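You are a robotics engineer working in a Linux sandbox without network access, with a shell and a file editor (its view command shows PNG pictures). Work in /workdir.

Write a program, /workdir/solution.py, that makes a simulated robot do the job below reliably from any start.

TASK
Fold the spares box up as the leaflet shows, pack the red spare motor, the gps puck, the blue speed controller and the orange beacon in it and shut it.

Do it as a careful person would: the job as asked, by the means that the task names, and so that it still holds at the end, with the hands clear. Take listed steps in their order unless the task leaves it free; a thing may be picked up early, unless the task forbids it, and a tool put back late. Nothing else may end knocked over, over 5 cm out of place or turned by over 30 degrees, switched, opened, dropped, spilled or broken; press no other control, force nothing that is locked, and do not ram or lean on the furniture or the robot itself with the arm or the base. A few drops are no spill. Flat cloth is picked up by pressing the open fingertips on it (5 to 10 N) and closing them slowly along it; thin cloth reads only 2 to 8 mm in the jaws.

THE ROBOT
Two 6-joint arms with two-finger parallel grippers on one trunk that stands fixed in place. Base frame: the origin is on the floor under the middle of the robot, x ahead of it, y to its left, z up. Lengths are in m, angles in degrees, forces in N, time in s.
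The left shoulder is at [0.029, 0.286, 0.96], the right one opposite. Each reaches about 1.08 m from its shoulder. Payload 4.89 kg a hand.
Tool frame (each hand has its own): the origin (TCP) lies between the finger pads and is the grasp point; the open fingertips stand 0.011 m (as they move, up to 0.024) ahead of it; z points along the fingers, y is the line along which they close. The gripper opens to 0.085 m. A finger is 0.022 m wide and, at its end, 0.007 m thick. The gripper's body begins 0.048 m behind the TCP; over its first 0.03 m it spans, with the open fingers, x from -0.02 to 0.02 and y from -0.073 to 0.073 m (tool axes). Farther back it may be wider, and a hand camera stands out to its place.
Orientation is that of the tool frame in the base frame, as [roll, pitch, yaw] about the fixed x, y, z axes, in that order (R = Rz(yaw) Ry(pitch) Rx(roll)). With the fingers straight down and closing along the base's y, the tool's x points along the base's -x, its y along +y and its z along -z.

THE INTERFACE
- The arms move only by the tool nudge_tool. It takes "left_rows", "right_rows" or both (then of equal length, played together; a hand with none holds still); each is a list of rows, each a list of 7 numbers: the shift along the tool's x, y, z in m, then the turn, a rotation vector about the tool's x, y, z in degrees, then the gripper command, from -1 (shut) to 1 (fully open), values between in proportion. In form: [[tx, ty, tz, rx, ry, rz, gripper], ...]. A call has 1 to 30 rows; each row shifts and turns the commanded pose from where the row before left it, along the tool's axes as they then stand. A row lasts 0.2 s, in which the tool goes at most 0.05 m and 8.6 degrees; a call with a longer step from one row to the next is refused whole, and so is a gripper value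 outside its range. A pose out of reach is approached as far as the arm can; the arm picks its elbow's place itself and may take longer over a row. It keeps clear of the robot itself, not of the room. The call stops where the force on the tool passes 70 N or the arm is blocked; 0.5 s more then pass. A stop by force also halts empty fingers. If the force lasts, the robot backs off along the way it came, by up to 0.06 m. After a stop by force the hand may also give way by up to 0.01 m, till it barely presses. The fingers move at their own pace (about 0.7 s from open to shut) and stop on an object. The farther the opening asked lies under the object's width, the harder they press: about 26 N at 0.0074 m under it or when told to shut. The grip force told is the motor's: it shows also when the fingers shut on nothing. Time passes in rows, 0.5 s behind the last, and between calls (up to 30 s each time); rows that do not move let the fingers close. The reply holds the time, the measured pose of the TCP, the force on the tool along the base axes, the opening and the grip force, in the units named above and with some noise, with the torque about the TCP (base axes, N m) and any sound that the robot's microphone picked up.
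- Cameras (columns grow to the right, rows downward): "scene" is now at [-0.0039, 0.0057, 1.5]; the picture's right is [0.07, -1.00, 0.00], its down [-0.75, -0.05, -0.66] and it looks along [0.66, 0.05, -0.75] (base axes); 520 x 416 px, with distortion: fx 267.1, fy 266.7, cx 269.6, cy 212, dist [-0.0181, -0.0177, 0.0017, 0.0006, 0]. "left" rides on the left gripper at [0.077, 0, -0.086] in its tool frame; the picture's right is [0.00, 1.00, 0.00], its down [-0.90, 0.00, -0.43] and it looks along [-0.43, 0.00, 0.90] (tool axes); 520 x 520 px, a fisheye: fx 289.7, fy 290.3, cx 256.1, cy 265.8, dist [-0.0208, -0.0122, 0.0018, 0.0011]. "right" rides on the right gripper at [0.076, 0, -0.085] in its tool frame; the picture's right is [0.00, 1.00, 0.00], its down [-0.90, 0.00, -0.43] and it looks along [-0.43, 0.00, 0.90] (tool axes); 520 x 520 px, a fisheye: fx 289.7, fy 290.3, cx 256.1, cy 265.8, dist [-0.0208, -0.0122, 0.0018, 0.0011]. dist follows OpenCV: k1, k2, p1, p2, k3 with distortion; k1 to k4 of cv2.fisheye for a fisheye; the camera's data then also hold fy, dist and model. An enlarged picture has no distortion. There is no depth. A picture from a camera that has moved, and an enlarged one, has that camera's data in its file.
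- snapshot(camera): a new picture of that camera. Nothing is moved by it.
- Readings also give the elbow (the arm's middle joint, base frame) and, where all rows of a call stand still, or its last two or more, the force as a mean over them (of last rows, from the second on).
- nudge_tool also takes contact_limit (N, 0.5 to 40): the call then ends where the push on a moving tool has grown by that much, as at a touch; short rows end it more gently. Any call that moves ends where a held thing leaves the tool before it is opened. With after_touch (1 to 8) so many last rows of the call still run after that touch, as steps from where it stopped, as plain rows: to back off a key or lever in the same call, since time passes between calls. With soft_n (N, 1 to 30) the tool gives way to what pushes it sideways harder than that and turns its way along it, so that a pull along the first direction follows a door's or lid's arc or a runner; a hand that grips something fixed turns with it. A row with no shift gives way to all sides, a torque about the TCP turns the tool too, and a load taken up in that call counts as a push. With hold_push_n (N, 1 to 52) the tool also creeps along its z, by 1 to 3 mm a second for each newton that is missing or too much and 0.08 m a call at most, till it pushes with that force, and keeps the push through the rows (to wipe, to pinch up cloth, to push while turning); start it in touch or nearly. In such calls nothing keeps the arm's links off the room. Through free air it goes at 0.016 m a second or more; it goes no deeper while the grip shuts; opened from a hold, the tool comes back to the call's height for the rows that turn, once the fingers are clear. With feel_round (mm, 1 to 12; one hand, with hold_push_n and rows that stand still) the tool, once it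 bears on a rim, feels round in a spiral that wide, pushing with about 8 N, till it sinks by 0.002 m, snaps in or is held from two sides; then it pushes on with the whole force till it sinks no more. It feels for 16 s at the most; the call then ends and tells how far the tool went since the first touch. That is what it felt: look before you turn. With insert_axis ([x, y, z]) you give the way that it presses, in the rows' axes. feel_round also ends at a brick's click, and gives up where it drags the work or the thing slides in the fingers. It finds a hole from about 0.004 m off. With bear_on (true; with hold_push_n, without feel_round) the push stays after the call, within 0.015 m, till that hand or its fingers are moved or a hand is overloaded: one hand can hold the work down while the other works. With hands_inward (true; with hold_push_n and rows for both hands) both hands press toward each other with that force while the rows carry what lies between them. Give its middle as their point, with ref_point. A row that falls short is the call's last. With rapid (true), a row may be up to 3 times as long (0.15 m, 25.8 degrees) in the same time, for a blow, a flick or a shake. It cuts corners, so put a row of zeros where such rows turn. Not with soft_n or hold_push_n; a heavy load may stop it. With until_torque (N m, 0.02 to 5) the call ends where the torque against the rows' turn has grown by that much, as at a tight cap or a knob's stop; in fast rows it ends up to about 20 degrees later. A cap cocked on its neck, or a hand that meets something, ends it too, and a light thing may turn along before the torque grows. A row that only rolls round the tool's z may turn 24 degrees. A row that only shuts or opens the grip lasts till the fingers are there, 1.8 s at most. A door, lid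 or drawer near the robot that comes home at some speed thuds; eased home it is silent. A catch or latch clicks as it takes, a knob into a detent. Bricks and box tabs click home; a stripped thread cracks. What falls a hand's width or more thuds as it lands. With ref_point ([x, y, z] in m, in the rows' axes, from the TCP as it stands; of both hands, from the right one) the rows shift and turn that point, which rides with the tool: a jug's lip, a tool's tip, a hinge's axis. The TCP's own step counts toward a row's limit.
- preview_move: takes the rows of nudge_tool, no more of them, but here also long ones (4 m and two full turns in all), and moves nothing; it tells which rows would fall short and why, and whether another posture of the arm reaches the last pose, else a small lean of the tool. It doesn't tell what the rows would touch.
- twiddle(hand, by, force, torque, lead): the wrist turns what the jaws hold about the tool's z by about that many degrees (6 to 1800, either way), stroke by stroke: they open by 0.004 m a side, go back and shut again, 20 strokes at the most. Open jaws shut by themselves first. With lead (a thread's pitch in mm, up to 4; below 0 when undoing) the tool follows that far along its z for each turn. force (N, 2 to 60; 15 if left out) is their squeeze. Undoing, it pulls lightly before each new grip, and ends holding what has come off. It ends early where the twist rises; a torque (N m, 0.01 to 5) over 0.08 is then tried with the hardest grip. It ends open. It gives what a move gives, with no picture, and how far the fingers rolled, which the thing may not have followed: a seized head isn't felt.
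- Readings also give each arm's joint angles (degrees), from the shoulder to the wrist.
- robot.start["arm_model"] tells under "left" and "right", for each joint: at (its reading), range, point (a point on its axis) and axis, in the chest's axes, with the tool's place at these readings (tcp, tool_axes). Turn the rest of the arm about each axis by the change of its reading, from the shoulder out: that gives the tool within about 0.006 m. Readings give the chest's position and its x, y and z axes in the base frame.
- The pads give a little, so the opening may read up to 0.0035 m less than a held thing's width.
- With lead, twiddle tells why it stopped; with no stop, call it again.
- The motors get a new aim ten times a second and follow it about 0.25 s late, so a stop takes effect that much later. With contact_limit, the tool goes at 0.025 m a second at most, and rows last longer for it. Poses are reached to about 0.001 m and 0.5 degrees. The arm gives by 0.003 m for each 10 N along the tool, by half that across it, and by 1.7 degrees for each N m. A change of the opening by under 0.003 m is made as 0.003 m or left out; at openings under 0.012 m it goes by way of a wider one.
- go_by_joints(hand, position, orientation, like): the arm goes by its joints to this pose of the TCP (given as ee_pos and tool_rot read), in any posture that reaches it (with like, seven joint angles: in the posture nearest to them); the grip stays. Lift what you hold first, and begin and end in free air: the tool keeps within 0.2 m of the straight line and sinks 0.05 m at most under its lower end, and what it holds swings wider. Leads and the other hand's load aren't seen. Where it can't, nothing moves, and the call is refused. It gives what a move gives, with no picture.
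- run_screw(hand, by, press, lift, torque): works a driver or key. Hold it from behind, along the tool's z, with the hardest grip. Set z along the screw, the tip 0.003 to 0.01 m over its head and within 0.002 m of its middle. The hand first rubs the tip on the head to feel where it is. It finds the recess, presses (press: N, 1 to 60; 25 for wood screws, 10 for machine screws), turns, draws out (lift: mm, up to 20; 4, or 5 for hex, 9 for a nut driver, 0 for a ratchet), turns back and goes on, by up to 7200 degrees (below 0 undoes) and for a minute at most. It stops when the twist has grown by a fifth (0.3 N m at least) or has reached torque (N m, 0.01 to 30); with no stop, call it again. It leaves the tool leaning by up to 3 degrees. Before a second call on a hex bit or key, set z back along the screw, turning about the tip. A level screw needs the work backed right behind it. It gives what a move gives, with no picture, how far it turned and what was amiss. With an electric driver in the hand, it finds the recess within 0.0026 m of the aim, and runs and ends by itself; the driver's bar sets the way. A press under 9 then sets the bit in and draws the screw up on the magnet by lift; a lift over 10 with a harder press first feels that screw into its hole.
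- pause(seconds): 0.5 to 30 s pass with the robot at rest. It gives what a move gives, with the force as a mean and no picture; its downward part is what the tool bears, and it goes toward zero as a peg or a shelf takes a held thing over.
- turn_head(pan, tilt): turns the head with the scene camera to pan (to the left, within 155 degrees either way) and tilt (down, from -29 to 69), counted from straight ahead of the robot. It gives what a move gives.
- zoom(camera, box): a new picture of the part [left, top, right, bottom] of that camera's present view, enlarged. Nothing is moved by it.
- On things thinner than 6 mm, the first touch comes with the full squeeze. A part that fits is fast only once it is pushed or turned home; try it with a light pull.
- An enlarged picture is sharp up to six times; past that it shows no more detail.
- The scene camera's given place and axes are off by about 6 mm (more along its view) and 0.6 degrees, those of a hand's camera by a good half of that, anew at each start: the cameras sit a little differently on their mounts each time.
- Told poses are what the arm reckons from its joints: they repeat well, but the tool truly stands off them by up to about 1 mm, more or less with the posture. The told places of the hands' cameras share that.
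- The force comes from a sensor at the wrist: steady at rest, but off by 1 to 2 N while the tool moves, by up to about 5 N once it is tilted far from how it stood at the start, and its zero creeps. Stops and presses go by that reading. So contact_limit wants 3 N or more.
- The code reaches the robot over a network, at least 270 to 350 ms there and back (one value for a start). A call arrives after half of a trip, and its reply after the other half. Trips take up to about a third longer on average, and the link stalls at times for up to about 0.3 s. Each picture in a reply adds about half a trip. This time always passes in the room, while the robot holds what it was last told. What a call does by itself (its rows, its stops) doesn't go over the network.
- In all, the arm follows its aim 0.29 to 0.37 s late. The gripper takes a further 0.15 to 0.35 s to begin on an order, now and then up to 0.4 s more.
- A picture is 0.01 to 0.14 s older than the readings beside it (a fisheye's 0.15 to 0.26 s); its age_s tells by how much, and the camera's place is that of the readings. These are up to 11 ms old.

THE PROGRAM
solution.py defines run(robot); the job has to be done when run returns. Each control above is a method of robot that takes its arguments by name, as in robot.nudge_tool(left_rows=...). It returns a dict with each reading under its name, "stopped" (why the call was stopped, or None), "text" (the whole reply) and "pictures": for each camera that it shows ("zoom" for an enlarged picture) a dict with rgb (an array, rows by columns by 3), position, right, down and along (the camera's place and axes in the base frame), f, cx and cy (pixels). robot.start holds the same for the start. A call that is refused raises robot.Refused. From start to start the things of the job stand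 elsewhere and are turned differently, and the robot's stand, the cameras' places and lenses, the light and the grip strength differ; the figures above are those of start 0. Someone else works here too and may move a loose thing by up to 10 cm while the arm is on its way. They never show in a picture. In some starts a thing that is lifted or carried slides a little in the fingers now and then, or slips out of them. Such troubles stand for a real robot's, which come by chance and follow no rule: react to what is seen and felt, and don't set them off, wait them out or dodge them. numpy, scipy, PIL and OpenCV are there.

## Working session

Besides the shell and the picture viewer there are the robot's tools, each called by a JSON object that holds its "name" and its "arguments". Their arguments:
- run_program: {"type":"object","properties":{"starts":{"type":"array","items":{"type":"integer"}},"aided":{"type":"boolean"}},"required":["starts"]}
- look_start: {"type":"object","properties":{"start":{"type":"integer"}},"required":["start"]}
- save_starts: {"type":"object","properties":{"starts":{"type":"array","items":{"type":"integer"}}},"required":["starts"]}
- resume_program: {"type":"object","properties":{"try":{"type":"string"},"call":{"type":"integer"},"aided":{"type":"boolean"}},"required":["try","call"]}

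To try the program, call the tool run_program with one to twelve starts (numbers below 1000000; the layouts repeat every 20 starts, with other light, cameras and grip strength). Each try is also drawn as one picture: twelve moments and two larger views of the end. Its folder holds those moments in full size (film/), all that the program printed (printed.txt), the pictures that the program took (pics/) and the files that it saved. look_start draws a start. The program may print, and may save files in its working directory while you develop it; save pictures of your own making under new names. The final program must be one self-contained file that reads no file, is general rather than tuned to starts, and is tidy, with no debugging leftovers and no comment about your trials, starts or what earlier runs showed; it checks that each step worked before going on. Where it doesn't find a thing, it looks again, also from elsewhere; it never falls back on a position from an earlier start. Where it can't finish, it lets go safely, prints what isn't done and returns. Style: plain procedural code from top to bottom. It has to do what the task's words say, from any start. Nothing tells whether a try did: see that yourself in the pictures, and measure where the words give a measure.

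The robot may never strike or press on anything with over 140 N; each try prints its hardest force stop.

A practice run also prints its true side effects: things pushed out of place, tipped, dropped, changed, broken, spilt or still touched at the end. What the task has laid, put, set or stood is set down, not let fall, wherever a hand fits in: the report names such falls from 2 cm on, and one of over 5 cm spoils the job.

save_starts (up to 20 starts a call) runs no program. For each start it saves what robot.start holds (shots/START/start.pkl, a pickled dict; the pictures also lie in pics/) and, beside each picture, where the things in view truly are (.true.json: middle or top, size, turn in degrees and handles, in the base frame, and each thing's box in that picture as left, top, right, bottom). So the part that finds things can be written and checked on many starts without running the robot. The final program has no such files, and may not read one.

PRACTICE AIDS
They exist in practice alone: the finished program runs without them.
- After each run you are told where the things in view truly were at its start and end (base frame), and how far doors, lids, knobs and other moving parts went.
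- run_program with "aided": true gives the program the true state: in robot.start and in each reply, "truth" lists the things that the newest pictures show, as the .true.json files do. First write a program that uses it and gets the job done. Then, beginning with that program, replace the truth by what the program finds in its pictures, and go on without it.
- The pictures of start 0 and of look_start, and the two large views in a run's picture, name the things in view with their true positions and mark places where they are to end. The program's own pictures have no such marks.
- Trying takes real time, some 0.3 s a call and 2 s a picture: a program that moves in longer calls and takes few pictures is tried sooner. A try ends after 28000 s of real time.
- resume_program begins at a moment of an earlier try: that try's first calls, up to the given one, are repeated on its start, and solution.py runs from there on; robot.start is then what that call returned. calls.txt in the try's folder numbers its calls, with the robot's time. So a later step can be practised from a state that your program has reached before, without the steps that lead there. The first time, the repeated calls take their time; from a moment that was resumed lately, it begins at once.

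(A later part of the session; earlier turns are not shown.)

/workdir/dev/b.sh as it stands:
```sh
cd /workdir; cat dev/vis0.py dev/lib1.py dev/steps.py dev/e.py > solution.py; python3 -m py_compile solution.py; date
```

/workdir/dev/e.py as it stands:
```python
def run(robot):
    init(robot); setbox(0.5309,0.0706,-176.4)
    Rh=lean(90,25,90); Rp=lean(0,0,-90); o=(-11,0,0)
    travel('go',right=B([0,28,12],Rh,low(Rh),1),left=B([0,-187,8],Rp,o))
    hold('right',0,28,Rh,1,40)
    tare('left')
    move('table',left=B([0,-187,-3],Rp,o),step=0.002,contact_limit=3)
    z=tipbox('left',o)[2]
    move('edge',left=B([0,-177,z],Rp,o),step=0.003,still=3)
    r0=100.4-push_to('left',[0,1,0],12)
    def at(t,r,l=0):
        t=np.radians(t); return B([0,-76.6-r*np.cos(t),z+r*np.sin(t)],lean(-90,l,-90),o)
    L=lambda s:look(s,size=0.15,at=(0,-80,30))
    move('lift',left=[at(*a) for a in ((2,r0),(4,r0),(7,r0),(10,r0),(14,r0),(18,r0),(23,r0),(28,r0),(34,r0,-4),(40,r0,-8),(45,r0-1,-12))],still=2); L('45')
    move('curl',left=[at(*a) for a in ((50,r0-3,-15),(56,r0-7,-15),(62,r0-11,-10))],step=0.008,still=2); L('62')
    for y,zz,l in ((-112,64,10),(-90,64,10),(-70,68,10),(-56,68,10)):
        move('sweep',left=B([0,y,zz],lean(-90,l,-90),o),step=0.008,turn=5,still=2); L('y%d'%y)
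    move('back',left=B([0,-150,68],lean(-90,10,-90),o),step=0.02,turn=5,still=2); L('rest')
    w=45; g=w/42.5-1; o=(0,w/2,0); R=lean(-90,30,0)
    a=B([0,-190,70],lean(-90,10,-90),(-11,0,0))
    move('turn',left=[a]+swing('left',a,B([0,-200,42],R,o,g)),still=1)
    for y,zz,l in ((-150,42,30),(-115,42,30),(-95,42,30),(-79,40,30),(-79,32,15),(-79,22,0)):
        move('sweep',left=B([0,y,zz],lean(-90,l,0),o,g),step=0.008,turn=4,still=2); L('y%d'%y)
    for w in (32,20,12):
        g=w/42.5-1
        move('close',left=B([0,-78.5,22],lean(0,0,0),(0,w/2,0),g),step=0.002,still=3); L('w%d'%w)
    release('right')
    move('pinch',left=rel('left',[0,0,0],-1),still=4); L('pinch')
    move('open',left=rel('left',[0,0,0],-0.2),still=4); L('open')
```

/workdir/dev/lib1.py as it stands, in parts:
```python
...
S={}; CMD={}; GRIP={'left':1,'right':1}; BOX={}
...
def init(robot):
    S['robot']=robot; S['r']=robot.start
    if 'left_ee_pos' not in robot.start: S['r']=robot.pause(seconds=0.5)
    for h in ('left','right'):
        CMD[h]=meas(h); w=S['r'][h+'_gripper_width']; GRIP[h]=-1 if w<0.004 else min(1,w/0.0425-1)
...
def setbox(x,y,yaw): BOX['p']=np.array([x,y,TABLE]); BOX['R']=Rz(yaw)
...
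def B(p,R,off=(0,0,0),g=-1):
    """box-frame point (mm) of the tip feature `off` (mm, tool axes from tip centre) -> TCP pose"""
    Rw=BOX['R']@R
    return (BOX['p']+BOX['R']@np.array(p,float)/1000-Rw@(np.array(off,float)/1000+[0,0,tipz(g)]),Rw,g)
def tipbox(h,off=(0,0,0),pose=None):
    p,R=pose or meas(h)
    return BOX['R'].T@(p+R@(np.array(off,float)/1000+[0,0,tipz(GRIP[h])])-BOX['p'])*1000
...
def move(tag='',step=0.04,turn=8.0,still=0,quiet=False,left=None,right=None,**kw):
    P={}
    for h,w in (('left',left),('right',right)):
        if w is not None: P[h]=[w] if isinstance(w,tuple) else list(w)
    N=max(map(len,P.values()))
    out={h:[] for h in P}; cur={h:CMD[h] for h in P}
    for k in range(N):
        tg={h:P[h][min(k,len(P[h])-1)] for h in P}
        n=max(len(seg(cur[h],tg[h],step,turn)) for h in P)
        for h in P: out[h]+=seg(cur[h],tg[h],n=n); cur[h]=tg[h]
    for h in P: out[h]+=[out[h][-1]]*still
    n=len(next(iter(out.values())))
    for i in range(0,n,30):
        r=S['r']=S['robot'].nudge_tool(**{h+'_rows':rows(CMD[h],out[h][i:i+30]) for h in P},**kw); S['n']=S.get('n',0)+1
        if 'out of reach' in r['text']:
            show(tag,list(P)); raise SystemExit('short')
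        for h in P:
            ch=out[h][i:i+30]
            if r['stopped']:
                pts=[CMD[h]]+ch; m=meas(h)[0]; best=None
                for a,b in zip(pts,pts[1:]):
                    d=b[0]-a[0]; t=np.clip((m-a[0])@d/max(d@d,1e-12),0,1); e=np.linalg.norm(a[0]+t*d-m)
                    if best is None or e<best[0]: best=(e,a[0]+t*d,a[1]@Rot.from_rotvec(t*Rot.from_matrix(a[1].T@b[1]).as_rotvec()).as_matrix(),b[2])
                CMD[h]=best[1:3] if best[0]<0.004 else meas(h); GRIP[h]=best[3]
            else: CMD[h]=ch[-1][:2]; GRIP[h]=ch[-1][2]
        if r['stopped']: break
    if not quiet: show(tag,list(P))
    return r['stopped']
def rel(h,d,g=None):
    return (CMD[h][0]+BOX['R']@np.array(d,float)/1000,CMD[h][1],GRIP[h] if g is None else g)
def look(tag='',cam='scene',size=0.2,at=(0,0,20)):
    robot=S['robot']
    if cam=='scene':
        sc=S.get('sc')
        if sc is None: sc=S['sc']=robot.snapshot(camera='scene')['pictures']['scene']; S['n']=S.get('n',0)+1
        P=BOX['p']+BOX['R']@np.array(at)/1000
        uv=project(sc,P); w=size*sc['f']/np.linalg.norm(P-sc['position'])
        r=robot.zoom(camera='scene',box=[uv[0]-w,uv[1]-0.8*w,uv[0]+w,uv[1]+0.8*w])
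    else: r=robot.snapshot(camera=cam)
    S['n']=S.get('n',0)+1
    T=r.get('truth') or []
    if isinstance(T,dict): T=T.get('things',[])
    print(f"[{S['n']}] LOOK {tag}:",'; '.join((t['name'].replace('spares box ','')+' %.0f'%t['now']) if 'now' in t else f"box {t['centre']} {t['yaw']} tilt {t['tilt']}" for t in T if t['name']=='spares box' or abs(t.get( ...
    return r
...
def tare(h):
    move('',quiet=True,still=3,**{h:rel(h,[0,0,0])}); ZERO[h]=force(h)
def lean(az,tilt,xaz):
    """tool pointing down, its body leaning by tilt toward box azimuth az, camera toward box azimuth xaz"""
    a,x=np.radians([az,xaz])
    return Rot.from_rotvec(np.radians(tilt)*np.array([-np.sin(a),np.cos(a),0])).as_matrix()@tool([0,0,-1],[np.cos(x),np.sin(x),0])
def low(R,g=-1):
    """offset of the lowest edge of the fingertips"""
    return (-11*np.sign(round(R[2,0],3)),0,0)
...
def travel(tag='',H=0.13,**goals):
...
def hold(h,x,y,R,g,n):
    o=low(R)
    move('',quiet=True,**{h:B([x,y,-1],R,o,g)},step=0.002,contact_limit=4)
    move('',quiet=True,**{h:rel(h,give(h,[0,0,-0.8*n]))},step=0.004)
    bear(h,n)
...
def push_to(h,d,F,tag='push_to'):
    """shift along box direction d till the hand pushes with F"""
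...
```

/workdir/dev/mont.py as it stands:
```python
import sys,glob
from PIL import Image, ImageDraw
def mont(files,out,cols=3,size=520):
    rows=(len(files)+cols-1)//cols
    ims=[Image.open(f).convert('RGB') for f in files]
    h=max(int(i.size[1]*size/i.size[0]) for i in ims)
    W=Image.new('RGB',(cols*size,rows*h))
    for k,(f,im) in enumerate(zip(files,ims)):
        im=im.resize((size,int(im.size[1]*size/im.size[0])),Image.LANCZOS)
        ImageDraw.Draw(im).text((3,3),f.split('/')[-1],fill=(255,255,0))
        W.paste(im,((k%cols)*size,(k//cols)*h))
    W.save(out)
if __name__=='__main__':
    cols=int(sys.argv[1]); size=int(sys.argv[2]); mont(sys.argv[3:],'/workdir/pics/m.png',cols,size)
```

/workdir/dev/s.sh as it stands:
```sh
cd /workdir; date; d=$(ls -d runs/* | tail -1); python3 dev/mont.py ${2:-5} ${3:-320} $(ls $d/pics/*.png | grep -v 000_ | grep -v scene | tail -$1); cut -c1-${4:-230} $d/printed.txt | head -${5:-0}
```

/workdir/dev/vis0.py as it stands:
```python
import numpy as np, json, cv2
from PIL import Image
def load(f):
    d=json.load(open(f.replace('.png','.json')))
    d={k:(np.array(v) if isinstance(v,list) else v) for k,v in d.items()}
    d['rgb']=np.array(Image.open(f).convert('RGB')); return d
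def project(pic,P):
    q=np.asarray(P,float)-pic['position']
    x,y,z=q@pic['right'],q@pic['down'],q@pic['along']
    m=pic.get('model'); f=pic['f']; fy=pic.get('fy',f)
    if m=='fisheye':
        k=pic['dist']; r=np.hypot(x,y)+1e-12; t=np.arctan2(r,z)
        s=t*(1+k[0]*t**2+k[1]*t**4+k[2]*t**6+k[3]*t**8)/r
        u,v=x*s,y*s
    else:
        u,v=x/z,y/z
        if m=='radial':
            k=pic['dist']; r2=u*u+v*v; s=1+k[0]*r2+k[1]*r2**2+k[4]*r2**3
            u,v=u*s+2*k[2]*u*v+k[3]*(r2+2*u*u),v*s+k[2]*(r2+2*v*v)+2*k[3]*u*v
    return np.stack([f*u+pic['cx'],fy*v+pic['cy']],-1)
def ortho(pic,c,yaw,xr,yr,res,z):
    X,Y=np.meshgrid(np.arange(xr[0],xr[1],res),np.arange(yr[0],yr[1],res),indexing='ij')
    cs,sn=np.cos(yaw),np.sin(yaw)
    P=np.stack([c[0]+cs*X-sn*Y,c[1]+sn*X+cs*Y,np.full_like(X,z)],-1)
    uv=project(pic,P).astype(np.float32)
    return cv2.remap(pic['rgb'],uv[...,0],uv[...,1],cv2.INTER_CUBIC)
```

View /workdir/pics/m.png

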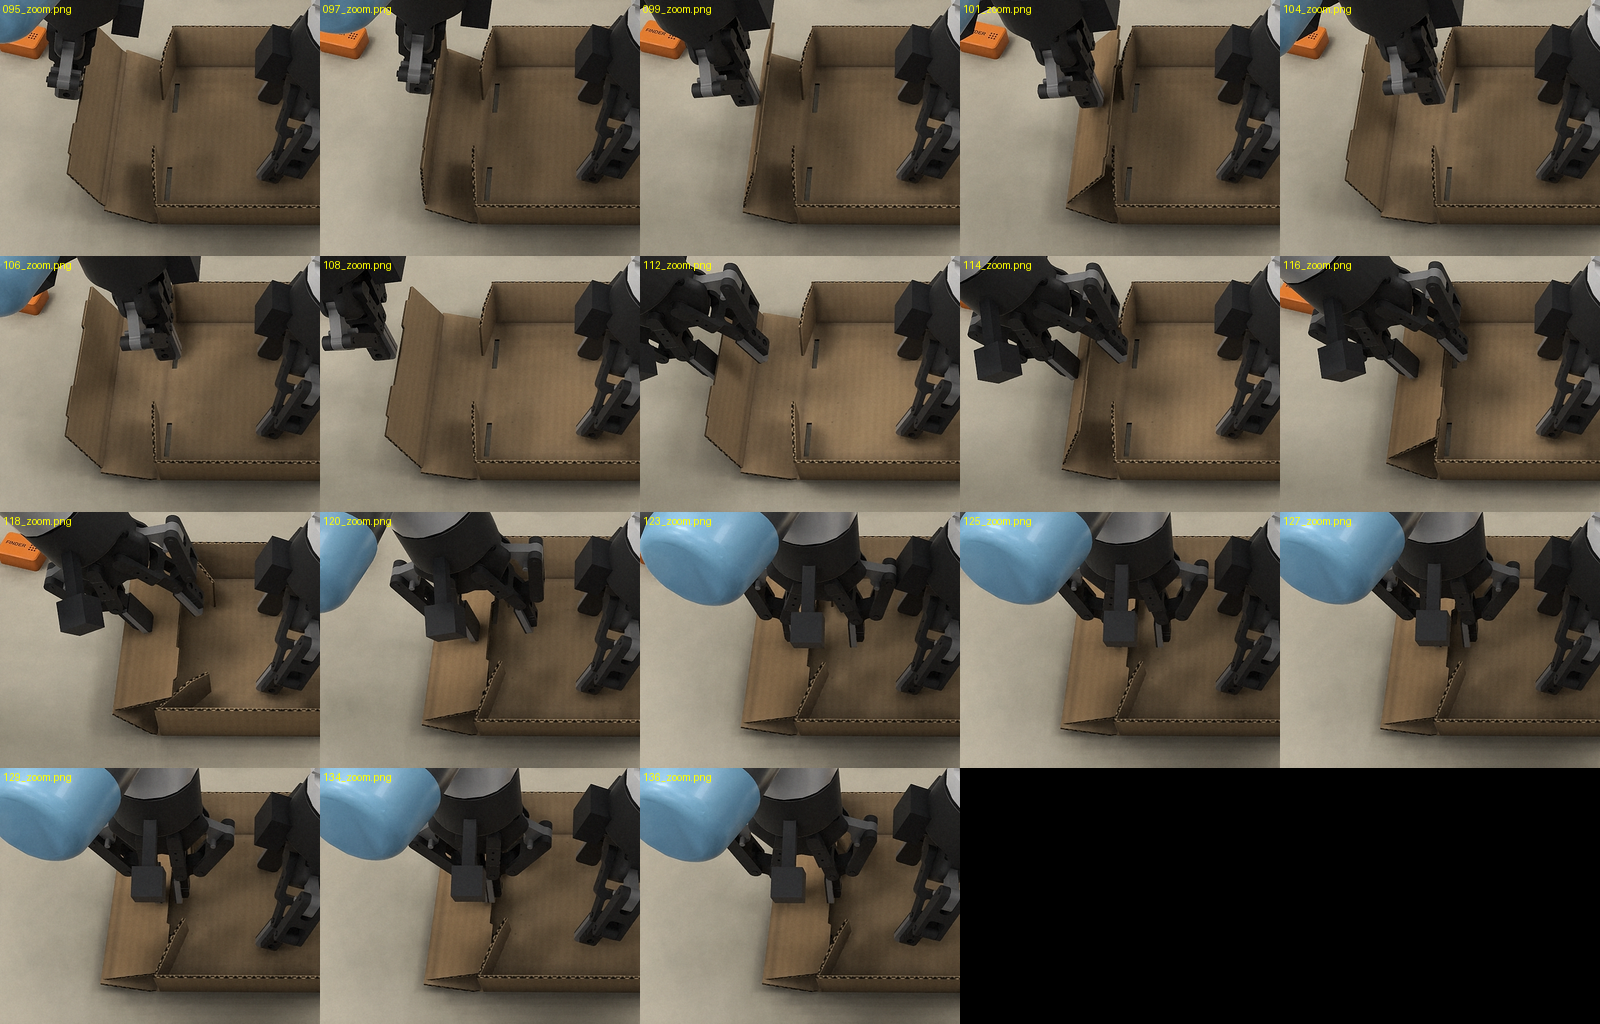

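```bash
cd /workdir; python3 - <<'E'
s=open('/workdir/dev/e.py').read()
a=s.index("    for y,zz,l in ((-112"); b=s.index("    w=45")
s=s[:a]+"""    for t,r,l in ((72,87,-8),(84,87,-5),(96,87,0),(107,86,0)):
        move('arc',left=at(t,r,l),step=0.008,still=2); L('t%d'%t)
    move('back',left=[at(90,86,0),at(70,86,5),at(50,100,10)],step=0.02,turn=5,still=2); L('rest')
"""+s[b:]
open('/workdir/dev/e.py','w').write(s)
s=open('/workdir/dev/lib1.py').read()
a=s.index("""    print(f"[{S['n']}] LOOK"""); b=s.index("    return r\ndef give")
s=s[:a]+"""    N={t['name'].replace('spares box ',''):t for t in T}; s=''
    for k,n in (('sides',('left side','right side')),('fe',('left front ear','right front ear')),('be',('left back ear','right back ear')),('front',('front wall','wall top','inner wall')),('back',('back wall','lid','lid flap')),('wings',('left lid wing','right lid wing'))):
        v=[N[q]['now'] if q in N else None for q in n]
        if any(x is not None and abs(x)>0.6 for x in v): s+=' %s '%k+'/'.join('?' if x is None else '%.0f'%x for x in v)
    if 'spares box' in N: t=N['spares box']; s+=' box %.0f,%.0f,%.0f y%.0f t%d'%(*(1000*np.array(t['centre'])),t['yaw'],t['tilt'])
    print(f"[{S['n']}] L {tag}:"+s)
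"""+s[b:]
open('/workdir/dev/lib1.py','w').write(s)
E
sh dev/b.sh
```

```text
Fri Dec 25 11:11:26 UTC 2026
```

{"name": "resume_program", "arguments": {"try": "018_start2", "call": 58, "aided": true}}

```text
start 2: the program ran to its end; ended at 257 s after 48 calls; force stops 0; side effects: spares box front is still touched; spares box inner is still touched; picture: runs/024_start2/film.png
truly, at the start (base frame, m): spares box middle [0.529, 0.071, 0.741], turned -176.0 degrees; red spare motor middle [0.662, -0.229, 0.751], turned 39.0 degrees; spares box inside top [0.529, 0.069, 0.743], turned -176.0 degrees; gps puck middle [0.754, -0.094, 0.749], turned -155.0 degrees; blue speed controller middle [0.755, 0.121, 0.748], turned 7.0 degrees; orange beacon middle [0.639, 0.31, 0.749], turned -103.0 degrees; spares box lid flap middle [0.548, -0.217, 0.741], turned to 0.0 degrees (shut 90.0, open 0.0); spares box left lid wing middle [0.647, -0.122, 0.741], turned to 0.0 degrees (shut 90.0, open 0.0); spares box lid middle [0.542, -0.126, 0.741], turned to 0.0 degrees (shut 90.0, open 0.0); spares box left front ear middle [0.638, 0.18, 0.741], turned to -0.0 degrees (shut 90.0, open 0.0); spares box left back ear middle [0.651, -0.022, 0.741], turned to 0.0 degrees (shut 90.0, open 0.0); gps mast middle [0.827, 0.667, 0.79], turned 90.0 degrees; spares box inner wall middle [0.519, 0.227, 0.741], turned to 0.0 degrees (shut 90.0, open 0.0); spares box right lid wing middle [0.436, -0.136, 0.741], turned to 0.0 degrees (shut 90.0, open 0.0); spares box wall top middle [0.521, 0.2, 0.741], turned to -0.0 degrees (shut 90.0, open 0.0); spares box back wall middle [0.536, -0.03, 0.741], turned to -0.0 degrees (shut 90.0, open 0.0)
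truly, at the end (base frame, m): spares box middle [0.532, 0.072, 0.741], turned -176.0 degrees; spares box inside top [0.532, 0.07, 0.743], turned -176.0 degrees; gps puck middle [0.754, -0.094, 0.749], turned -155.0 degrees; blue speed controller middle [0.755, 0.121, 0.748], turned 7.0 degrees; orange beacon middle [0.639, 0.31, 0.749], turned -103.0 degrees; spares box wall top middle [0.527, 0.154, 0.791], turned to 77.5 degrees (shut 90.0, open 0.0); spares box inner wall middle [0.528, 0.127, 0.798], turned to 8.0 degrees (shut 90.0, open 0.0); spares box front wall middle [0.527, 0.153, 0.766], turned to 79.9 degrees (shut 90.0, open 0.0); spares box right front ear middle [0.462, 0.138, 0.769], turned to 95.9 degrees (shut 90.0, open 0.0); spares box left front ear middle [0.593, 0.146, 0.769], turned to 95.7 degrees (shut 90.0, open 0.0); spares box right back ear middle [0.469, -0.005, 0.769], turned to 89.7 degrees (shut 90.0, open 0.0); spares box back wall middle [0.538, -0.029, 0.742], turned to 0.1 degrees (shut 90.0, open 0.0); spares box left back ear middle [0.603, 0.003, 0.769], turned to 89.7 degrees (shut 90.0, open 0.0); spares box right side middle [0.438, 0.066, 0.766], turned to 83.0 degrees (shut 90.0, open 0.0); spares box left side middle [0.626, 0.078, 0.766], turned to 83.1 degrees (shut 90.0, open 0.0); spares box lid middle [0.544, -0.125, 0.742], turned to -0.1 degrees (shut 90.0, open 0.0)
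truly, parts that move: spares box lid flap turns from 90 (shut) to 0 (open) degrees: 0 at the start, 0 to 0 on the way, 0 at the end; spares box left lid wing turns from 90 (shut) to 0 (open) degrees: 0 at the start, 0 to 0.1 on the way, 0.1 at the end; spares box lid turns from 90 (shut) to 0 (open) degrees: 0 at the start, -0.1 to 0.1 on the way, -0.1 at the end; spares box left front ear turns from 90 (shut) to 0 (open) degrees: -0 at the start, -0 to 111.2 on the way, 95.7 at the end; spares box left back ear turns from 90 (shut) to 0 (open) degrees: 0 at the start, 0 to 89.8 on the way, 89.7 at the end; spares box inner wall turns from 90 (shut) to 0 (open) degrees: 0 at the start, 0 to 14.1 on the way, 8 at the end; spares box right lid wing turns from 90 (shut) to 0 (open) degrees: 0 at the start, 0 to 0.2 on the way, 0.2 at the end; spares box wall top turns from 90 (shut) to 0 (open) degrees: -0 at the start, -0.4 to 77.5 on the way, 77.5 at the end
29.6,80.3 e 0.9,-0.6,0.3 F 0.8,-3.0,1.1 w0
[13] L 62: sides 76/76 fe 83/84 be 90/90 front 30/50/14 box 532,71,741 y-176 t0
[14] arc |l 1.3,-114.2,84.3 e 1.1,0.2,-0.2 F 0.2,-2.8,1.1 w0
[15] L t72: sides 76/76 fe 83/84 be 90/90 front 38/56/13 box 532,71,741 y-176 t0
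[16] arc |l 1.1,-96.7,87.6 e 1.1,0.0,-0.2 F -1.5,-2.2,1.2 w0
[17] L t84: sides 76/76 fe 83/84 be 90/90 front 51/57/11 box 532,71,741 y-176 t0
[18] arc |l 1.3,-78.8,86.9 e 1.3,-0.2,0.1 F -0.8,-1.8,1.0 w0
[19] L t96: sides 76/76 fe 83/84 be 90/90 front 63/58/10 box 532,71,741 y-176 t0
[20] arc |l 1.6,-62.9,82.6 e 1.6,-0.4,0.1 F -1.5,-1.4,1.3 w0
[21] L t107: sides 76/76 fe 84/84 be 90/90 front 73/60/10 box 532,71,741 y-176 t0
[22] back |l 0.6,-152.2,74.2 e 0.6,-0.3,-0.7 F -0.2,0.1,0.1 w0
[23] L rest: sides 76/76 fe 84/84 be 90/90 front 36/32/1 box 532,71,741 y-176 t0
[24] turn |l 0.5,-181.0,52.6 e 0.5,-0.4,-0.7 F 0.2,0.1,0.9 w45
[25] sweep |l 0.7,-130.7,52.7 e 0.6,-0.1,-0.6 F 0.1,-0.6,0.7 w45
[26] L y-150: sides 76/76 fe 84/84 be 90/90 front 54/39/2 box 532,72,741 y-176 t0
[27] sweep |l 0.2,-95.8,53.6 e 0.2,-0.4,0.3 F -0.3,-2.0,3.4 w45
[28] L y-115: sides 76/76 fe 87/87 be 90/90 front 81/46/3 box 532,72,741 y-176 t0
[29] sweep |l 1.3,-76.4,53.2 e 1.2,-0.9,-0.1 F 0.5,-2.2,2.3 w46
[30] L y-95: sides 77/77 fe 106/106 be 90/90 front 94/47/4 box 532,72,741 y-176 t0
[31] sweep |l 0.5,-59.9,51.8 e 0.5,-0.4,0.5 F -0.5,-2.3,2.2 w48
[32] L y-79: sides 77/77 fe 108/108 be 90/90 front 94/50/5 box 532,72,741 y-176 t0
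[33] sweep |l 0.4,-56.9,41.0 e 0.5,0.3,3.2 F -0.3,-0.3,8.6 w51
[34] L y-79: sides 81/81 fe 111/111 be 90/90 front 93/63/9 box 532,72,741 y-176 t0
[35] sweep |l 0.3,-59.2,25.4 e 0.3,-2.5,3.4 F 0.1,-9.5,12.2 w52
[36] L y-79: sides 82/82 fe 111/111 be 90/90 front 93/65/10 box 532,72,741 y-176 t0
[37] close |l 0.4,-61.5,23.6 e 0.3,0.9,1.6 F -0.8,1.0,6.0 w50
[38] L w32: sides 82/82 fe 109/110 be 90/90 front 91/67/10 box 532,72,741 y-176 t0
[39] close |l 0.1,-67.2,23.7 e 0.2,1.3,1.7 F -1.4,1.8,5.5 w48
[40] L w20: sides 82/82 fe 100/101 be 90/90 front 84/72/10 box 532,72,741 y-176 t0
[41] close |l 0.1,-71.1,23.9 e 0.1,1.4,1.9 F -2.0,1.5,5.6 w48
[42] L w12: sides 83/83 fe 96/96 be 90/90 front 79/76/10 box 532,72,741 y-176 t0
[45] pinch |l 0.2,-71.6,23.8 e 0.2,0.9,1.5 F -0.9,0.5,4.4 w48
[46] L pinch: sides 83/83 fe 95/96 be 90/90 front 79/77/10 box 532,72,741 y-176 t0
[47] open |l 0.4,-70.7,26.5 e 0.5,1.6,3.3 F -0.9,0.1,4.9 w47
[48] L open: sides 83/83 fe 96/96 be 90/90 front 80/78/8 box 532,72,741 y-176 t0
```

```bash
sh /workdir/dev/s.sh 18 5 320 200 22 | tail -17
```

```text
[9] lift |l 1.3,-158.5,73.1 e 1.3,-1.5,1.1 F 1.8,-6.5,2.8 w0
[11] L 45: sides 76/76 fe 83/84 be 90/90 front 29/18/14 box 532,71,741 y-176 t0
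[12] curl |l 0.9,-129.6,80.3 e 0.9,-0.6,0.3 F 0.8,-3.0,1.1 w0
[13] L 62: sides 76/76 fe 83/84 be 90/90 front 30/50/14 box 532,71,741 y-176 t0
[14] arc |l 1.3,-114.2,84.3 e 1.1,0.2,-0.2 F 0.2,-2.8,1.1 w0
[15] L t72: sides 76/76 fe 83/84 be 90/90 front 38/56/13 box 532,71,741 y-176 t0
[16] arc |l 1.1,-96.7,87.6 e 1.1,0.0,-0.2 F -1.5,-2.2,1.2 w0
[17] L t84: sides 76/76 fe 83/84 be 90/90 front 51/57/11 box 532,71,741 y-176 t0
[18] arc |l 1.3,-78.8,86.9 e 1.3,-0.2,0.1 F -0.8,-1.8,1.0 w0
[19] L t96: sides 76/76 fe 83/84 be 90/90 front 63/58/10 box 532,71,741 y-176 t0
[20] arc |l 1.6,-62.9,82.6 e 1.6,-0.4,0.1 F -1.5,-1.4,1.3 w0
[21] L t107: sides 76/76 fe 84/84 be 90/90 front 73/60/10 box 532,71,741 y-176 t0
[22] back |l 0.6,-152.2,74.2 e 0.6,-0.3,-0.7 F -0.2,0.1,0.1 w0
[23] L rest: sides 76/76 fe 84/84 be 90/90 front 36/32/1 box 532,71,741 y-176 t0
[24] turn |l 0.5,-181.0,52.6 e 0.5,-0.4,-0.7 F 0.2,0.1,0.9 w45
[25] sweep |l 0.7,-130.7,52.7 e 0.6,-0.1,-0.6 F 0.1,-0.6,0.7 w45
[26] L y-150: sides 76/76 fe 84/84 be 90/90 front 54/39/2 box 532,72,741 y-176 t0
```

View /workdir/pics/m.png

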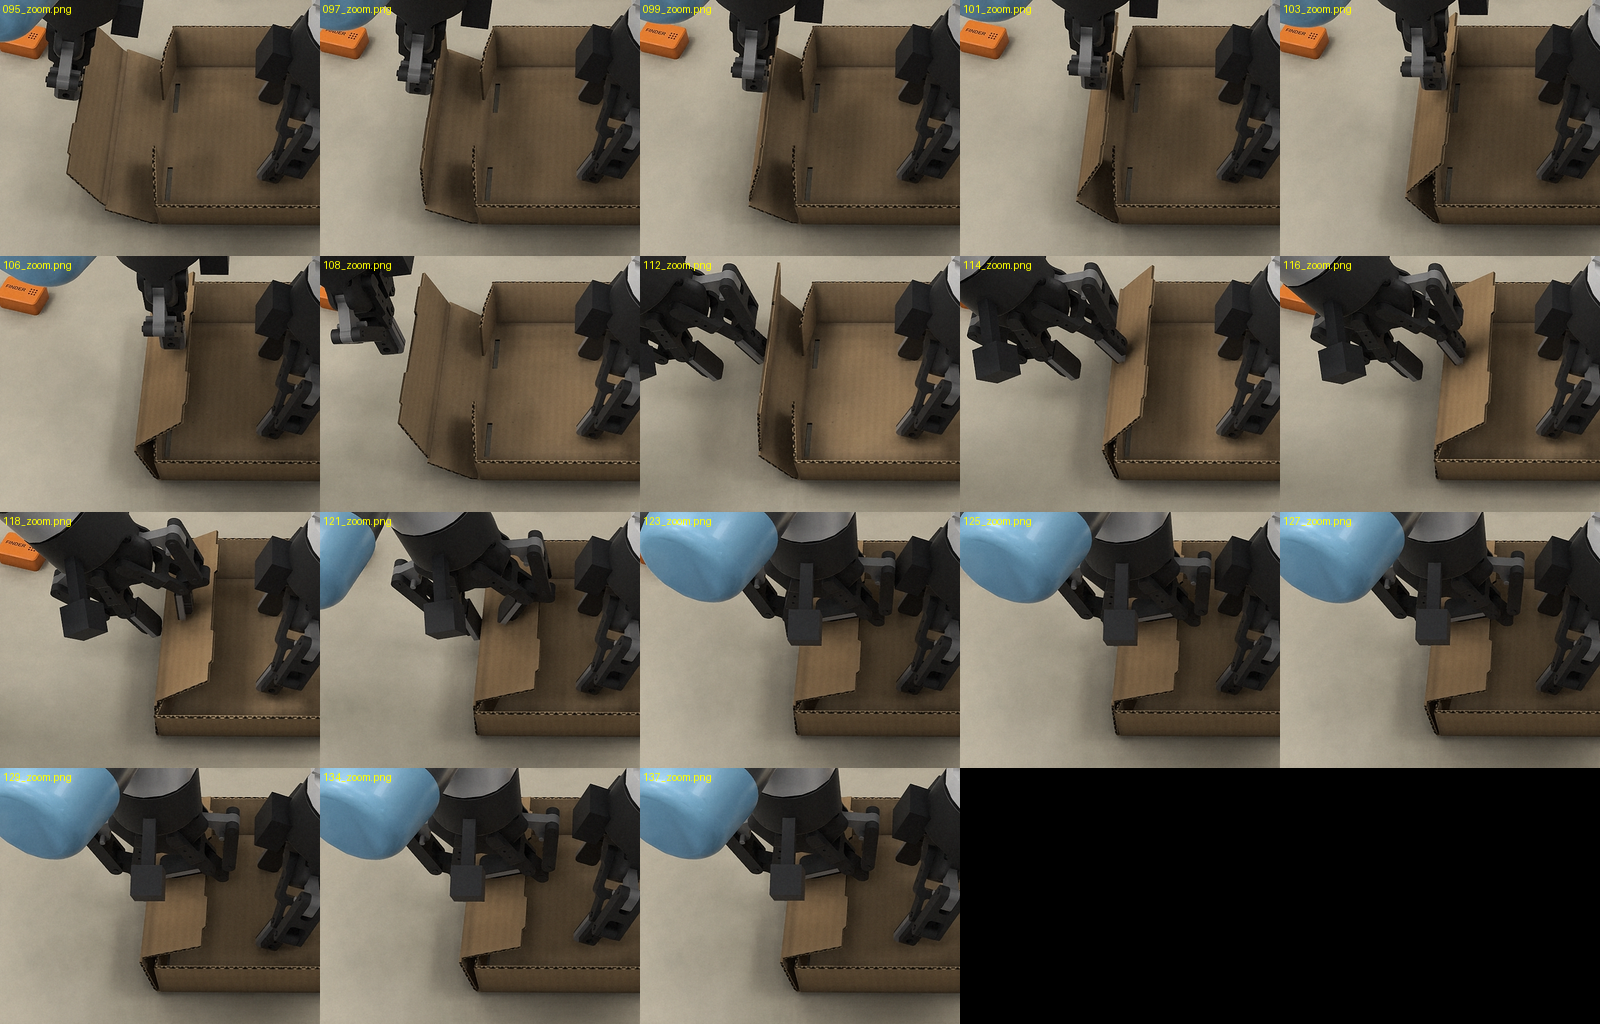

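```bash
cd /workdir; cat >> dev/steps.py <<'E'
def chain(f,tau,d):
    """point (Y,z) on the outer face of the inner wall, d from its crease"""
    u=lambda a:np.array([-np.cos(np.radians(a)),np.sin(np.radians(a))])
    return np.array([-76.6,1.5])+49*u(f)+6.9*u(f+tau-10)+d*u(f+tau)+1.5*u(f+tau-90)
def front1(h,holder):
    Rh=lean(90,25,90); Rp=lean(0,0,-90); o=(-11,0,0)
    travel('go',**{holder:B([0,28,12],Rh,low(Rh),1),h:B([0,-187,8],Rp,o)})
    hold(holder,0,28,Rh,1,40)
    tare(h)
    move('table',**{h:B([0,-187,-3],Rp,o)},step=0.002,contact_limit=3)
    z=tipbox(h,o)[2]
    move('edge',**{h:B([0,-177,z],Rp,o)},step=0.003,still=3)
    r0=100.4-push_to(h,[0,1,0],12)
    def at(t,r,l=0):
        t=np.radians(t); return B([0,-76.6-r*np.cos(t),z+r*np.sin(t)],lean(-90,l,-90),o)
    move('lift',**{h:[at(*a) for a in ((2,r0),(4,r0),(7,r0),(10,r0),(14,r0),(18,r0),(23,r0),(28,r0),(34,r0,-4),(40,r0,-8),(45,r0-1,-12),(50,r0-3,-15),(56,r0-7,-15),(62,r0-11,-10),(67,87,-9),(72,87,-8),(78,87,-6),(84,87,-5),(90,87,-2),(96,87,0),(101,86,0),(107,85,0))]})
E
cat > dev/e.py <<'E'
def run(robot):
    init(robot); setbox(0.5309,0.0706,-176.4)
    L=lambda s:look(s,size=0.15,at=(0,-80,30))
    front1('left','right'); L('f1')
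    Rp=lean(0,0,-90); o=(-11,0,0)
    for y,zz in ((-40,73),(-31,60),(-27,50),(-25,40),(-24,30),(-26,22)):
        move('press',left=B([0,y,zz],Rp,o),step=0.006,still=2); L('z%d'%zz)
    move('hold',left=rel('left',[0,0,0]),still=25)
    move('back',left=[B([0,y,zz],Rp,o) for y,zz in ((-25,45),(-45,85),(-90,100),(-130,100))],step=0.02,still=2); L('rest')
E
sh dev/b.sh
```

```text
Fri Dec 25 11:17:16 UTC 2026
```

{"name": "resume_program", "arguments": {"try": "018_start2", "call": 58, "aided": true}}

```text
start 2: the program ran to its end; ended at 219 s after 26 calls; force stops 0; side effects: spares box is still touched; picture: runs/025_start2/film.png
truly, at the start (base frame, m): spares box middle [0.529, 0.071, 0.741], turned -176.0 degrees; red spare motor middle [0.662, -0.229, 0.751], turned 39.0 degrees; spares box inside top [0.529, 0.069, 0.743], turned -176.0 degrees; gps puck middle [0.754, -0.094, 0.749], turned -155.0 degrees; blue speed controller middle [0.755, 0.121, 0.748], turned 7.0 degrees; orange beacon middle [0.639, 0.31, 0.749], turned -103.0 degrees; spares box lid flap middle [0.548, -0.217, 0.741], turned to 0.0 degrees (shut 90.0, open 0.0); spares box left lid wing middle [0.647, -0.122, 0.741], turned to 0.0 degrees (shut 90.0, open 0.0); spares box lid middle [0.542, -0.126, 0.741], turned to 0.0 degrees (shut 90.0, open 0.0); spares box left front ear middle [0.638, 0.18, 0.741], turned to -0.0 degrees (shut 90.0, open 0.0); spares box left back ear middle [0.651, -0.022, 0.741], turned to 0.0 degrees (shut 90.0, open 0.0); gps mast middle [0.827, 0.667, 0.79], turned 90.0 degrees; spares box inner wall middle [0.519, 0.227, 0.741], turned to 0.0 degrees (shut 90.0, open 0.0); spares box right lid wing middle [0.436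, -0.136, 0.741], turned to 0.0 degrees (shut 90.0, open 0.0); spares box wall top middle [0.521, 0.2, 0.741], turned to -0.0 degrees (shut 90.0, open 0.0); spares box back wall middle [0.536, -0.03, 0.741], turned to -0.0 degrees (shut 90.0, open 0.0)
truly, at the end (base frame, m): spares box middle [0.532, 0.072, 0.741], turned -176.0 degrees; spares box inside top [0.532, 0.071, 0.743], turned -176.0 degrees; gps puck middle [0.754, -0.094, 0.749], turned -155.0 degrees; blue speed controller middle [0.755, 0.121, 0.748], turned 7.0 degrees; orange beacon middle [0.639, 0.31, 0.749], turned -103.0 degrees; spares box inner wall middle [0.526, 0.161, 0.805], turned to 24.4 degrees (shut 90.0, open 0.0); spares box back wall middle [0.538, -0.029, 0.741], turned to 0.2 degrees (shut 90.0, open 0.0); spares box left back ear middle [0.605, 0.003, 0.77], turned to 89.8 degrees (shut 90.0, open 0.0); spares box right back ear middle [0.468, -0.005, 0.77], turned to 89.8 degrees (shut 90.0, open 0.0); spares box wall top middle [0.525, 0.178, 0.784], turned to 54.0 degrees (shut 90.0, open 0.0); spares box left side middle [0.627, 0.078, 0.766], turned to 80.7 degrees (shut 90.0, open 0.0); spares box right side middle [0.437, 0.066, 0.766], turned to 80.6 degrees (shut 90.0, open 0.0); spares box front wall middle [0.526, 0.164, 0.761], turned to 52.0 degrees (shut 90.0, open 0.0); spares box right front ear middle [0.461, 0.144, 0.77], turned to 84.2 degrees (shut 90.0, open 0.0); spares box left front ear middle [0.594, 0.153, 0.77], turned to 83.5 degrees (shut 90.0, open 0.0); spares box lid middle [0.544, -0.125, 0.742], turned to -0.2 degrees (shut 90.0, open 0.0)
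truly, parts that move: spares box lid flap turns from 90 (shut) to 0 (open) degrees: 0 at the start, 0 to 0 on the way, 0 at the end; spares box left lid wing turns from 90 (shut) to 0 (open) degrees: 0 at the start, 0 to 0.1 on the way, 0.1 at the end; spares box lid turns from 90 (shut) to 0 (open) degrees: 0 at the start, -0.2 to 0.1 on the way, -0.2 at the end; spares box left front ear turns from 90 (shut) to 0 (open) degrees: -0 at the start, -0 to 110.2 on the way, 83.5 at the end; spares box left back ear turns from 90 (shut) to 0 (open) degrees: 0 at the start, 0 to 89.8 on the way, 89.8 at the end; spares box inner wall turns from 90 (shut) to 0 (open) degrees: 0 at the start, 0 to 48.8 on the way, 24.4 at the end; spares box right lid wing turns from 90 (shut) to 0 (open) degrees: 0 at the start, 0 to 0.2 on the way, 0.2 at the end; spares box wall top turns from 90 (shut) to 0 (open) degrees: -0 at the start, -0.4 to 92.6 on the way, 54 at the end
[1] go |l 0.0,-197.9,8.3 e 0.1,0.1,0.3 F 0.3,0.5,0.8 w0 |r 1.4,19.5,15.8 e 1.4,1.5,-0.9 F 0.1,-0.4,0.0 w85
[4] bear |r -0.2,17.9,6.8 e -0.2,2.6,11.4 F 6.6,7.4,37.9 w86
[6] table |l 0.2,-197.4,-0.0 e 0.3,0.7,0.0 F 0.7,-0.5,1.1 w0 STOP touch
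[7] edge |l -0.0,-191.1,0.2 e 0.1,-2.9,0.2 F -0.7,-8.9,1.2 w0
[8] push_to |l 0.0,-191.1,0.2 e 0.1,-3.6,0.2 F -0.3,-12.9,1.5 w0
[9] lift |l 0.9,-62.6,81.7 e 1.1,0.4,0.4 F -1.3,-1.6,2.1 w0
[11] L f1: sides 76/76 fe 84/84 be 90/90 front 72/61/11 box 532,72,741 y-176 t0
[12] press |l 0.6,-50.7,74.0 e 0.7,0.5,1.0 F 0.1,-0.6,3.5 w0
[13] L z73: sides 77/78 fe 95/95 be 90/90 front 80/64/12 box 532,72,741 y-176 t0
[14] press |l 0.0,-41.0,62.2 e 0.2,1.0,2.2 F -0.3,0.2,4.8 w0
[15] L z60: sides 82/82 fe 107/107 be 90/90 front 87/70/13 box 532,72,741 y-176 t0
[16] press |l 0.0,-37.0,52.4 e 0.3,1.2,2.4 F -0.1,-0.0,5.9 w0
[17] L z50: sides 87/87 fe 110/110 be 90/90 front 90/79/12 box 532,72,741 y-176 t0
[18] press |l 0.2,-36.1,47.0 e 0.3,0.1,7.0 F 2.1,-3.2,17.5 w0
[19] L z40: sides 92/92 fe 109/109 be 90/90 front 91/87/12 box 532,72,741 y-176 t0
[20] press |l -0.1,-35.9,46.3 e 0.1,-0.5,16.3 F 7.1,-8.1,38.8 w0
[21] L z30: sides 92/92 fe 108/108 be 90/90 front 91/86/16 box 532,72,741 y-176 t0
[22] press |l 0.1,-35.9,23.2 e 0.1,1.1,1.2 F 5.6,-2.7,36.1 w0
[23] L z22: sides 89/89 fe 90/90 be 90/90 front 88/93/49 box 532,72,741 y-176 t0
[24] hold |l 0.3,-36.2,22.6 e 0.4,0.8,0.6 F -1.9,1.1,2.5 w0
[25] back |l 0.6,-140.8,100.3 e 0.7,0.3,0.3 F -0.4,-0.6,-0.1 w0
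[26] L rest: sides 81/81 fe 84/84 be 90/90 front 52/54/24 box 532,72,741 y-176 t0
```

```bash
sh /workdir/dev/s.sh 8 4 360 200 0
```

```text
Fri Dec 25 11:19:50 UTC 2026
```

View /workdir/pics/m.png

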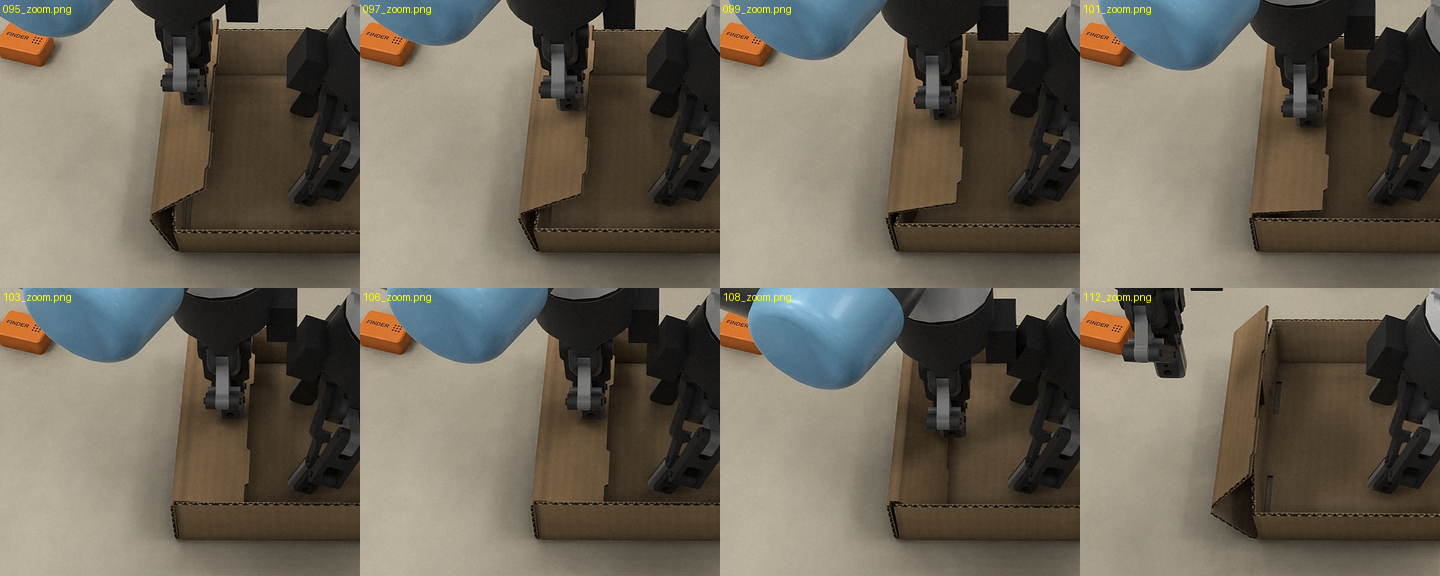

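```bash
cd /workdir; tail -6 runs/025_start2/calls.txt; cat > dev/e.py <<'E'
def run(robot):
    init(robot); setbox(0.5315,0.0715,-176.4)
    L=lambda s:look(s,size=0.13,at=(0,-60,30))
    o=(11,0,0)
    for y,zz,l in ((-54,17,0),(-60,15,-5),(-64,14,-8),(-67,14,-8),(-69,14,-8),(-71,14,-8),(-73,14,-8)):
        move('pull',left=B([0,y,zz],lean(-90,l,-90),o),step=0.003,turn=3,still=3); L('y%d'%y)
    move('off',left=B([0,-50,20],lean(-90,0,-90),o),step=0.01,still=3); L('off')
    move('off',left=[B([0,-50,90],lean(-90,0,-90),o),B([0,-150,120],lean(-90,0,-90),o)],still=3); L('off')
E
sh dev/b.sh
```

```text
79 206.9 s zoom
80 208.7 s nudge_tool
81 209.1 s zoom
82 215.4 s nudge_tool
83 218.7 s nudge_tool
84 219.0 s zoom
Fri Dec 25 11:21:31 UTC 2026
```

{"name": "resume_program", "arguments": {"try": "025_start2", "call": 82, "aided": true}}

```text
start 2: the program ran to its end; ended at 239 s after 19 calls; force stops 0; side effects: spares box is still touched; picture: runs/026_start2/film.png
truly, at the start (base frame, m): spares box middle [0.529, 0.071, 0.741], turned -176.0 degrees; red spare motor middle [0.662, -0.229, 0.751], turned 39.0 degrees; spares box inside top [0.529, 0.069, 0.743], turned -176.0 degrees; gps puck middle [0.754, -0.094, 0.749], turned -155.0 degrees; blue speed controller middle [0.755, 0.121, 0.748], turned 7.0 degrees; orange beacon middle [0.639, 0.31, 0.749], turned -103.0 degrees; spares box lid flap middle [0.548, -0.217, 0.741], turned to 0.0 degrees (shut 90.0, open 0.0); spares box left lid wing middle [0.647, -0.122, 0.741], turned to 0.0 degrees (shut 90.0, open 0.0); spares box lid middle [0.542, -0.126, 0.741], turned to 0.0 degrees (shut 90.0, open 0.0); spares box left front ear middle [0.638, 0.18, 0.741],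 turned to -0.0 degrees (shut 90.0, open 0.0); spares box left back ear middle [0.651, -0.022, 0.741], turned to 0.0 degrees (shut 90.0, open 0.0); gps mast middle [0.827, 0.667, 0.79], turned 90.0 degrees; spares box inner wall middle [0.519, 0.227, 0.741], turned to 0.0 degrees (shut 90.0, open 0.0); spares box right lid wing middle [0.436, -0.136, 0.741], turned to 0.0 degrees (shut 90.0, open 0.0); spares box wall top middle [0.521, 0.2, 0.741], turned to -0.0 degrees (shut 90.0, open 0.0); spares box back wall middle [0.536, -0.03, 0.741], turned to -0.0 degrees (shut 90.0, open 0.0)
truly, at the end (base frame, m): spares box middle [0.533, 0.076, 0.741], turned -176.0 degrees; spares box inside top [0.533, 0.074, 0.743], turned -176.0 degrees; gps puck middle [0.754, -0.094, 0.749], turned -155.0 degrees; blue speed controller middle [0.755, 0.121, 0.748], turned 7.0 degrees; orange beacon middle [0.639, 0.31, 0.749], turned -103.0 degrees; spares box back wall middle [0.539, -0.025, 0.741], turned to 0.2 degrees (shut 90.0, open 0.0); spares box right back ear middle [0.469, -0.002, 0.77], turned to 89.8 degrees (shut 90.0, open 0.0); spares box left back ear middle [0.605, 0.007, 0.77], turned to 89.8 degrees (shut 90.0, open 0.0); spares box right side middle [0.437, 0.07, 0.766], turned to 80.6 degrees (shut 90.0, open 0.0); spares box left side middle [0.628, 0.082, 0.766], turned to 80.7 degrees (shut 90.0, open 0.0); spares box inner wall middle [0.527, 0.158, 0.797], turned to 47.4 degrees (shut 90.0, open 0.0); spares box wall top middle [0.526, 0.181, 0.784], turned to 56.3 degrees (shut 90.0, open 0.0); spares box front wall middle [0.527, 0.167, 0.761], turned to 52.1 degrees (shut 90.0, open 0.0); spares box right front ear middle [0.461, 0.147, 0.77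], turned to 84.2 degrees (shut 90.0, open 0.0); spares box left front ear middle [0.594, 0.156, 0.77], turned to 83.5 degrees (shut 90.0, open 0.0); spares box lid middle [0.545, -0.121, 0.742], turned to -0.2 degrees (shut 90.0, open 0.0)
truly, parts that move: spares box lid flap turns from 90 (shut) to 0 (open) degrees: 0 at the start, 0 to 0 on the way, 0 at the end; spares box left lid wing turns from 90 (shut) to 0 (open) degrees: 0 at the start, 0 to 0.1 on the way, 0.1 at the end; spares box lid turns from 90 (shut) to 0 (open) degrees: 0 at the start, -0.2 to 0.1 on the way, -0.2 at the end; spares box left front ear turns from 90 (shut) to 0 (open) degrees: -0 at the start, -0 to 110.2 on the way, 83.5 at the end; spares box left back ear turns from 90 (shut) to 0 (open) degrees: 0 at the start, 0 to 89.8 on the way, 89.8 at the end; spares box inner wall turns from 90 (shut) to 0 (open) degrees: 0 at the start, 0 to 85.9 on the way, 47.4 at the end; spares box right lid wing turns from 90 (shut) to 0 (open) degrees: 0 at the start, 0 to 0.2 on the way, 0.2 at the end; spares box wall top turns from 90 (shut) to 0 (open) degrees: -0 at the start, -0.4 to 96 on the way, 56.3 at the end
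[1] pull |l 0.8,-42.7,16.3 e 0.8,0.4,-0.7 F 0.6,3.6,2.6 w0
[3] L y-54: sides 90/90 fe 90/90 be 90/90 front 89/96/60 box 532,72,741 y-176 t0
[4] pull |l 0.8,-46.1,15.9 e 0.8,2.3,1.9 F 0.7,8.7,4.3 w0
[5] L y-60: sides 90/90 fe 90/90 be 90/90 front 89/96/63 box 532,73,741 y-176 t0
[6] pull |l -0.1,-47.5,17.3 e 0.0,4.3,4.9 F 2.5,11.6,10.8 w0
[7] L y-64: sides 90/90 fe 90/90 be 90/90 front 89/95/65 box 532,73,741 y-176 t0
[8] pull |l -0.5,-49.0,17.1 e -0.4,5.8,4.7 F 1.9,17.9,10.5 w0
[9] L y-67: sides 90/90 fe 90/90 be 90/90 front 89/94/67 box 532,74,741 y-176 t0
[10] pull |l -0.5,-50.1,17.1 e -0.3,6.8,4.7 F 1.8,20.7,10.2 w0
[11] L y-69: sides 90/90 fe 90/90 be 90/90 front 89/89/74 box 532,75,741 y-176 t0
[12] pull |l -0.6,-52.8,17.3 e -0.5,6.5,4.9 F 1.5,20.7,10.9 w0
[13] L y-71: sides 90/90 fe 90/90 be 90/90 front 89/84/81 box 532,75,741 y-176 t0
[14] pull |l -0.4,-54.5,17.2 e -0.3,6.9,4.8 F 1.3,22.8,10.7 w0
[15] L y-73: sides 90/90 fe 90/90 be 90/90 front 89/81/86 box 532,76,741 y-176 t0
[16] off |l -0.1,-40.2,18.8 e -0.0,-1.2,-1.2 F 0.2,0.7,1.8 w0
[17] L off: sides 89/89 fe 89/89 be 90/90 front 87/80/67 box 533,76,741 y-176 t0
[18] off |l -0.5,-139.7,118.0 e -0.5,-0.6,-2.0 F 0.4,0.2,0.8 w0
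[19] L off: sides 81/81 fe 84/84 be 90/90 front 52/56/47 box 533,76,741 y-176 t0
```

```bash
sh /workdir/dev/s.sh 9 5 320 200 0
```

```text
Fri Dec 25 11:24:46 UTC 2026
```

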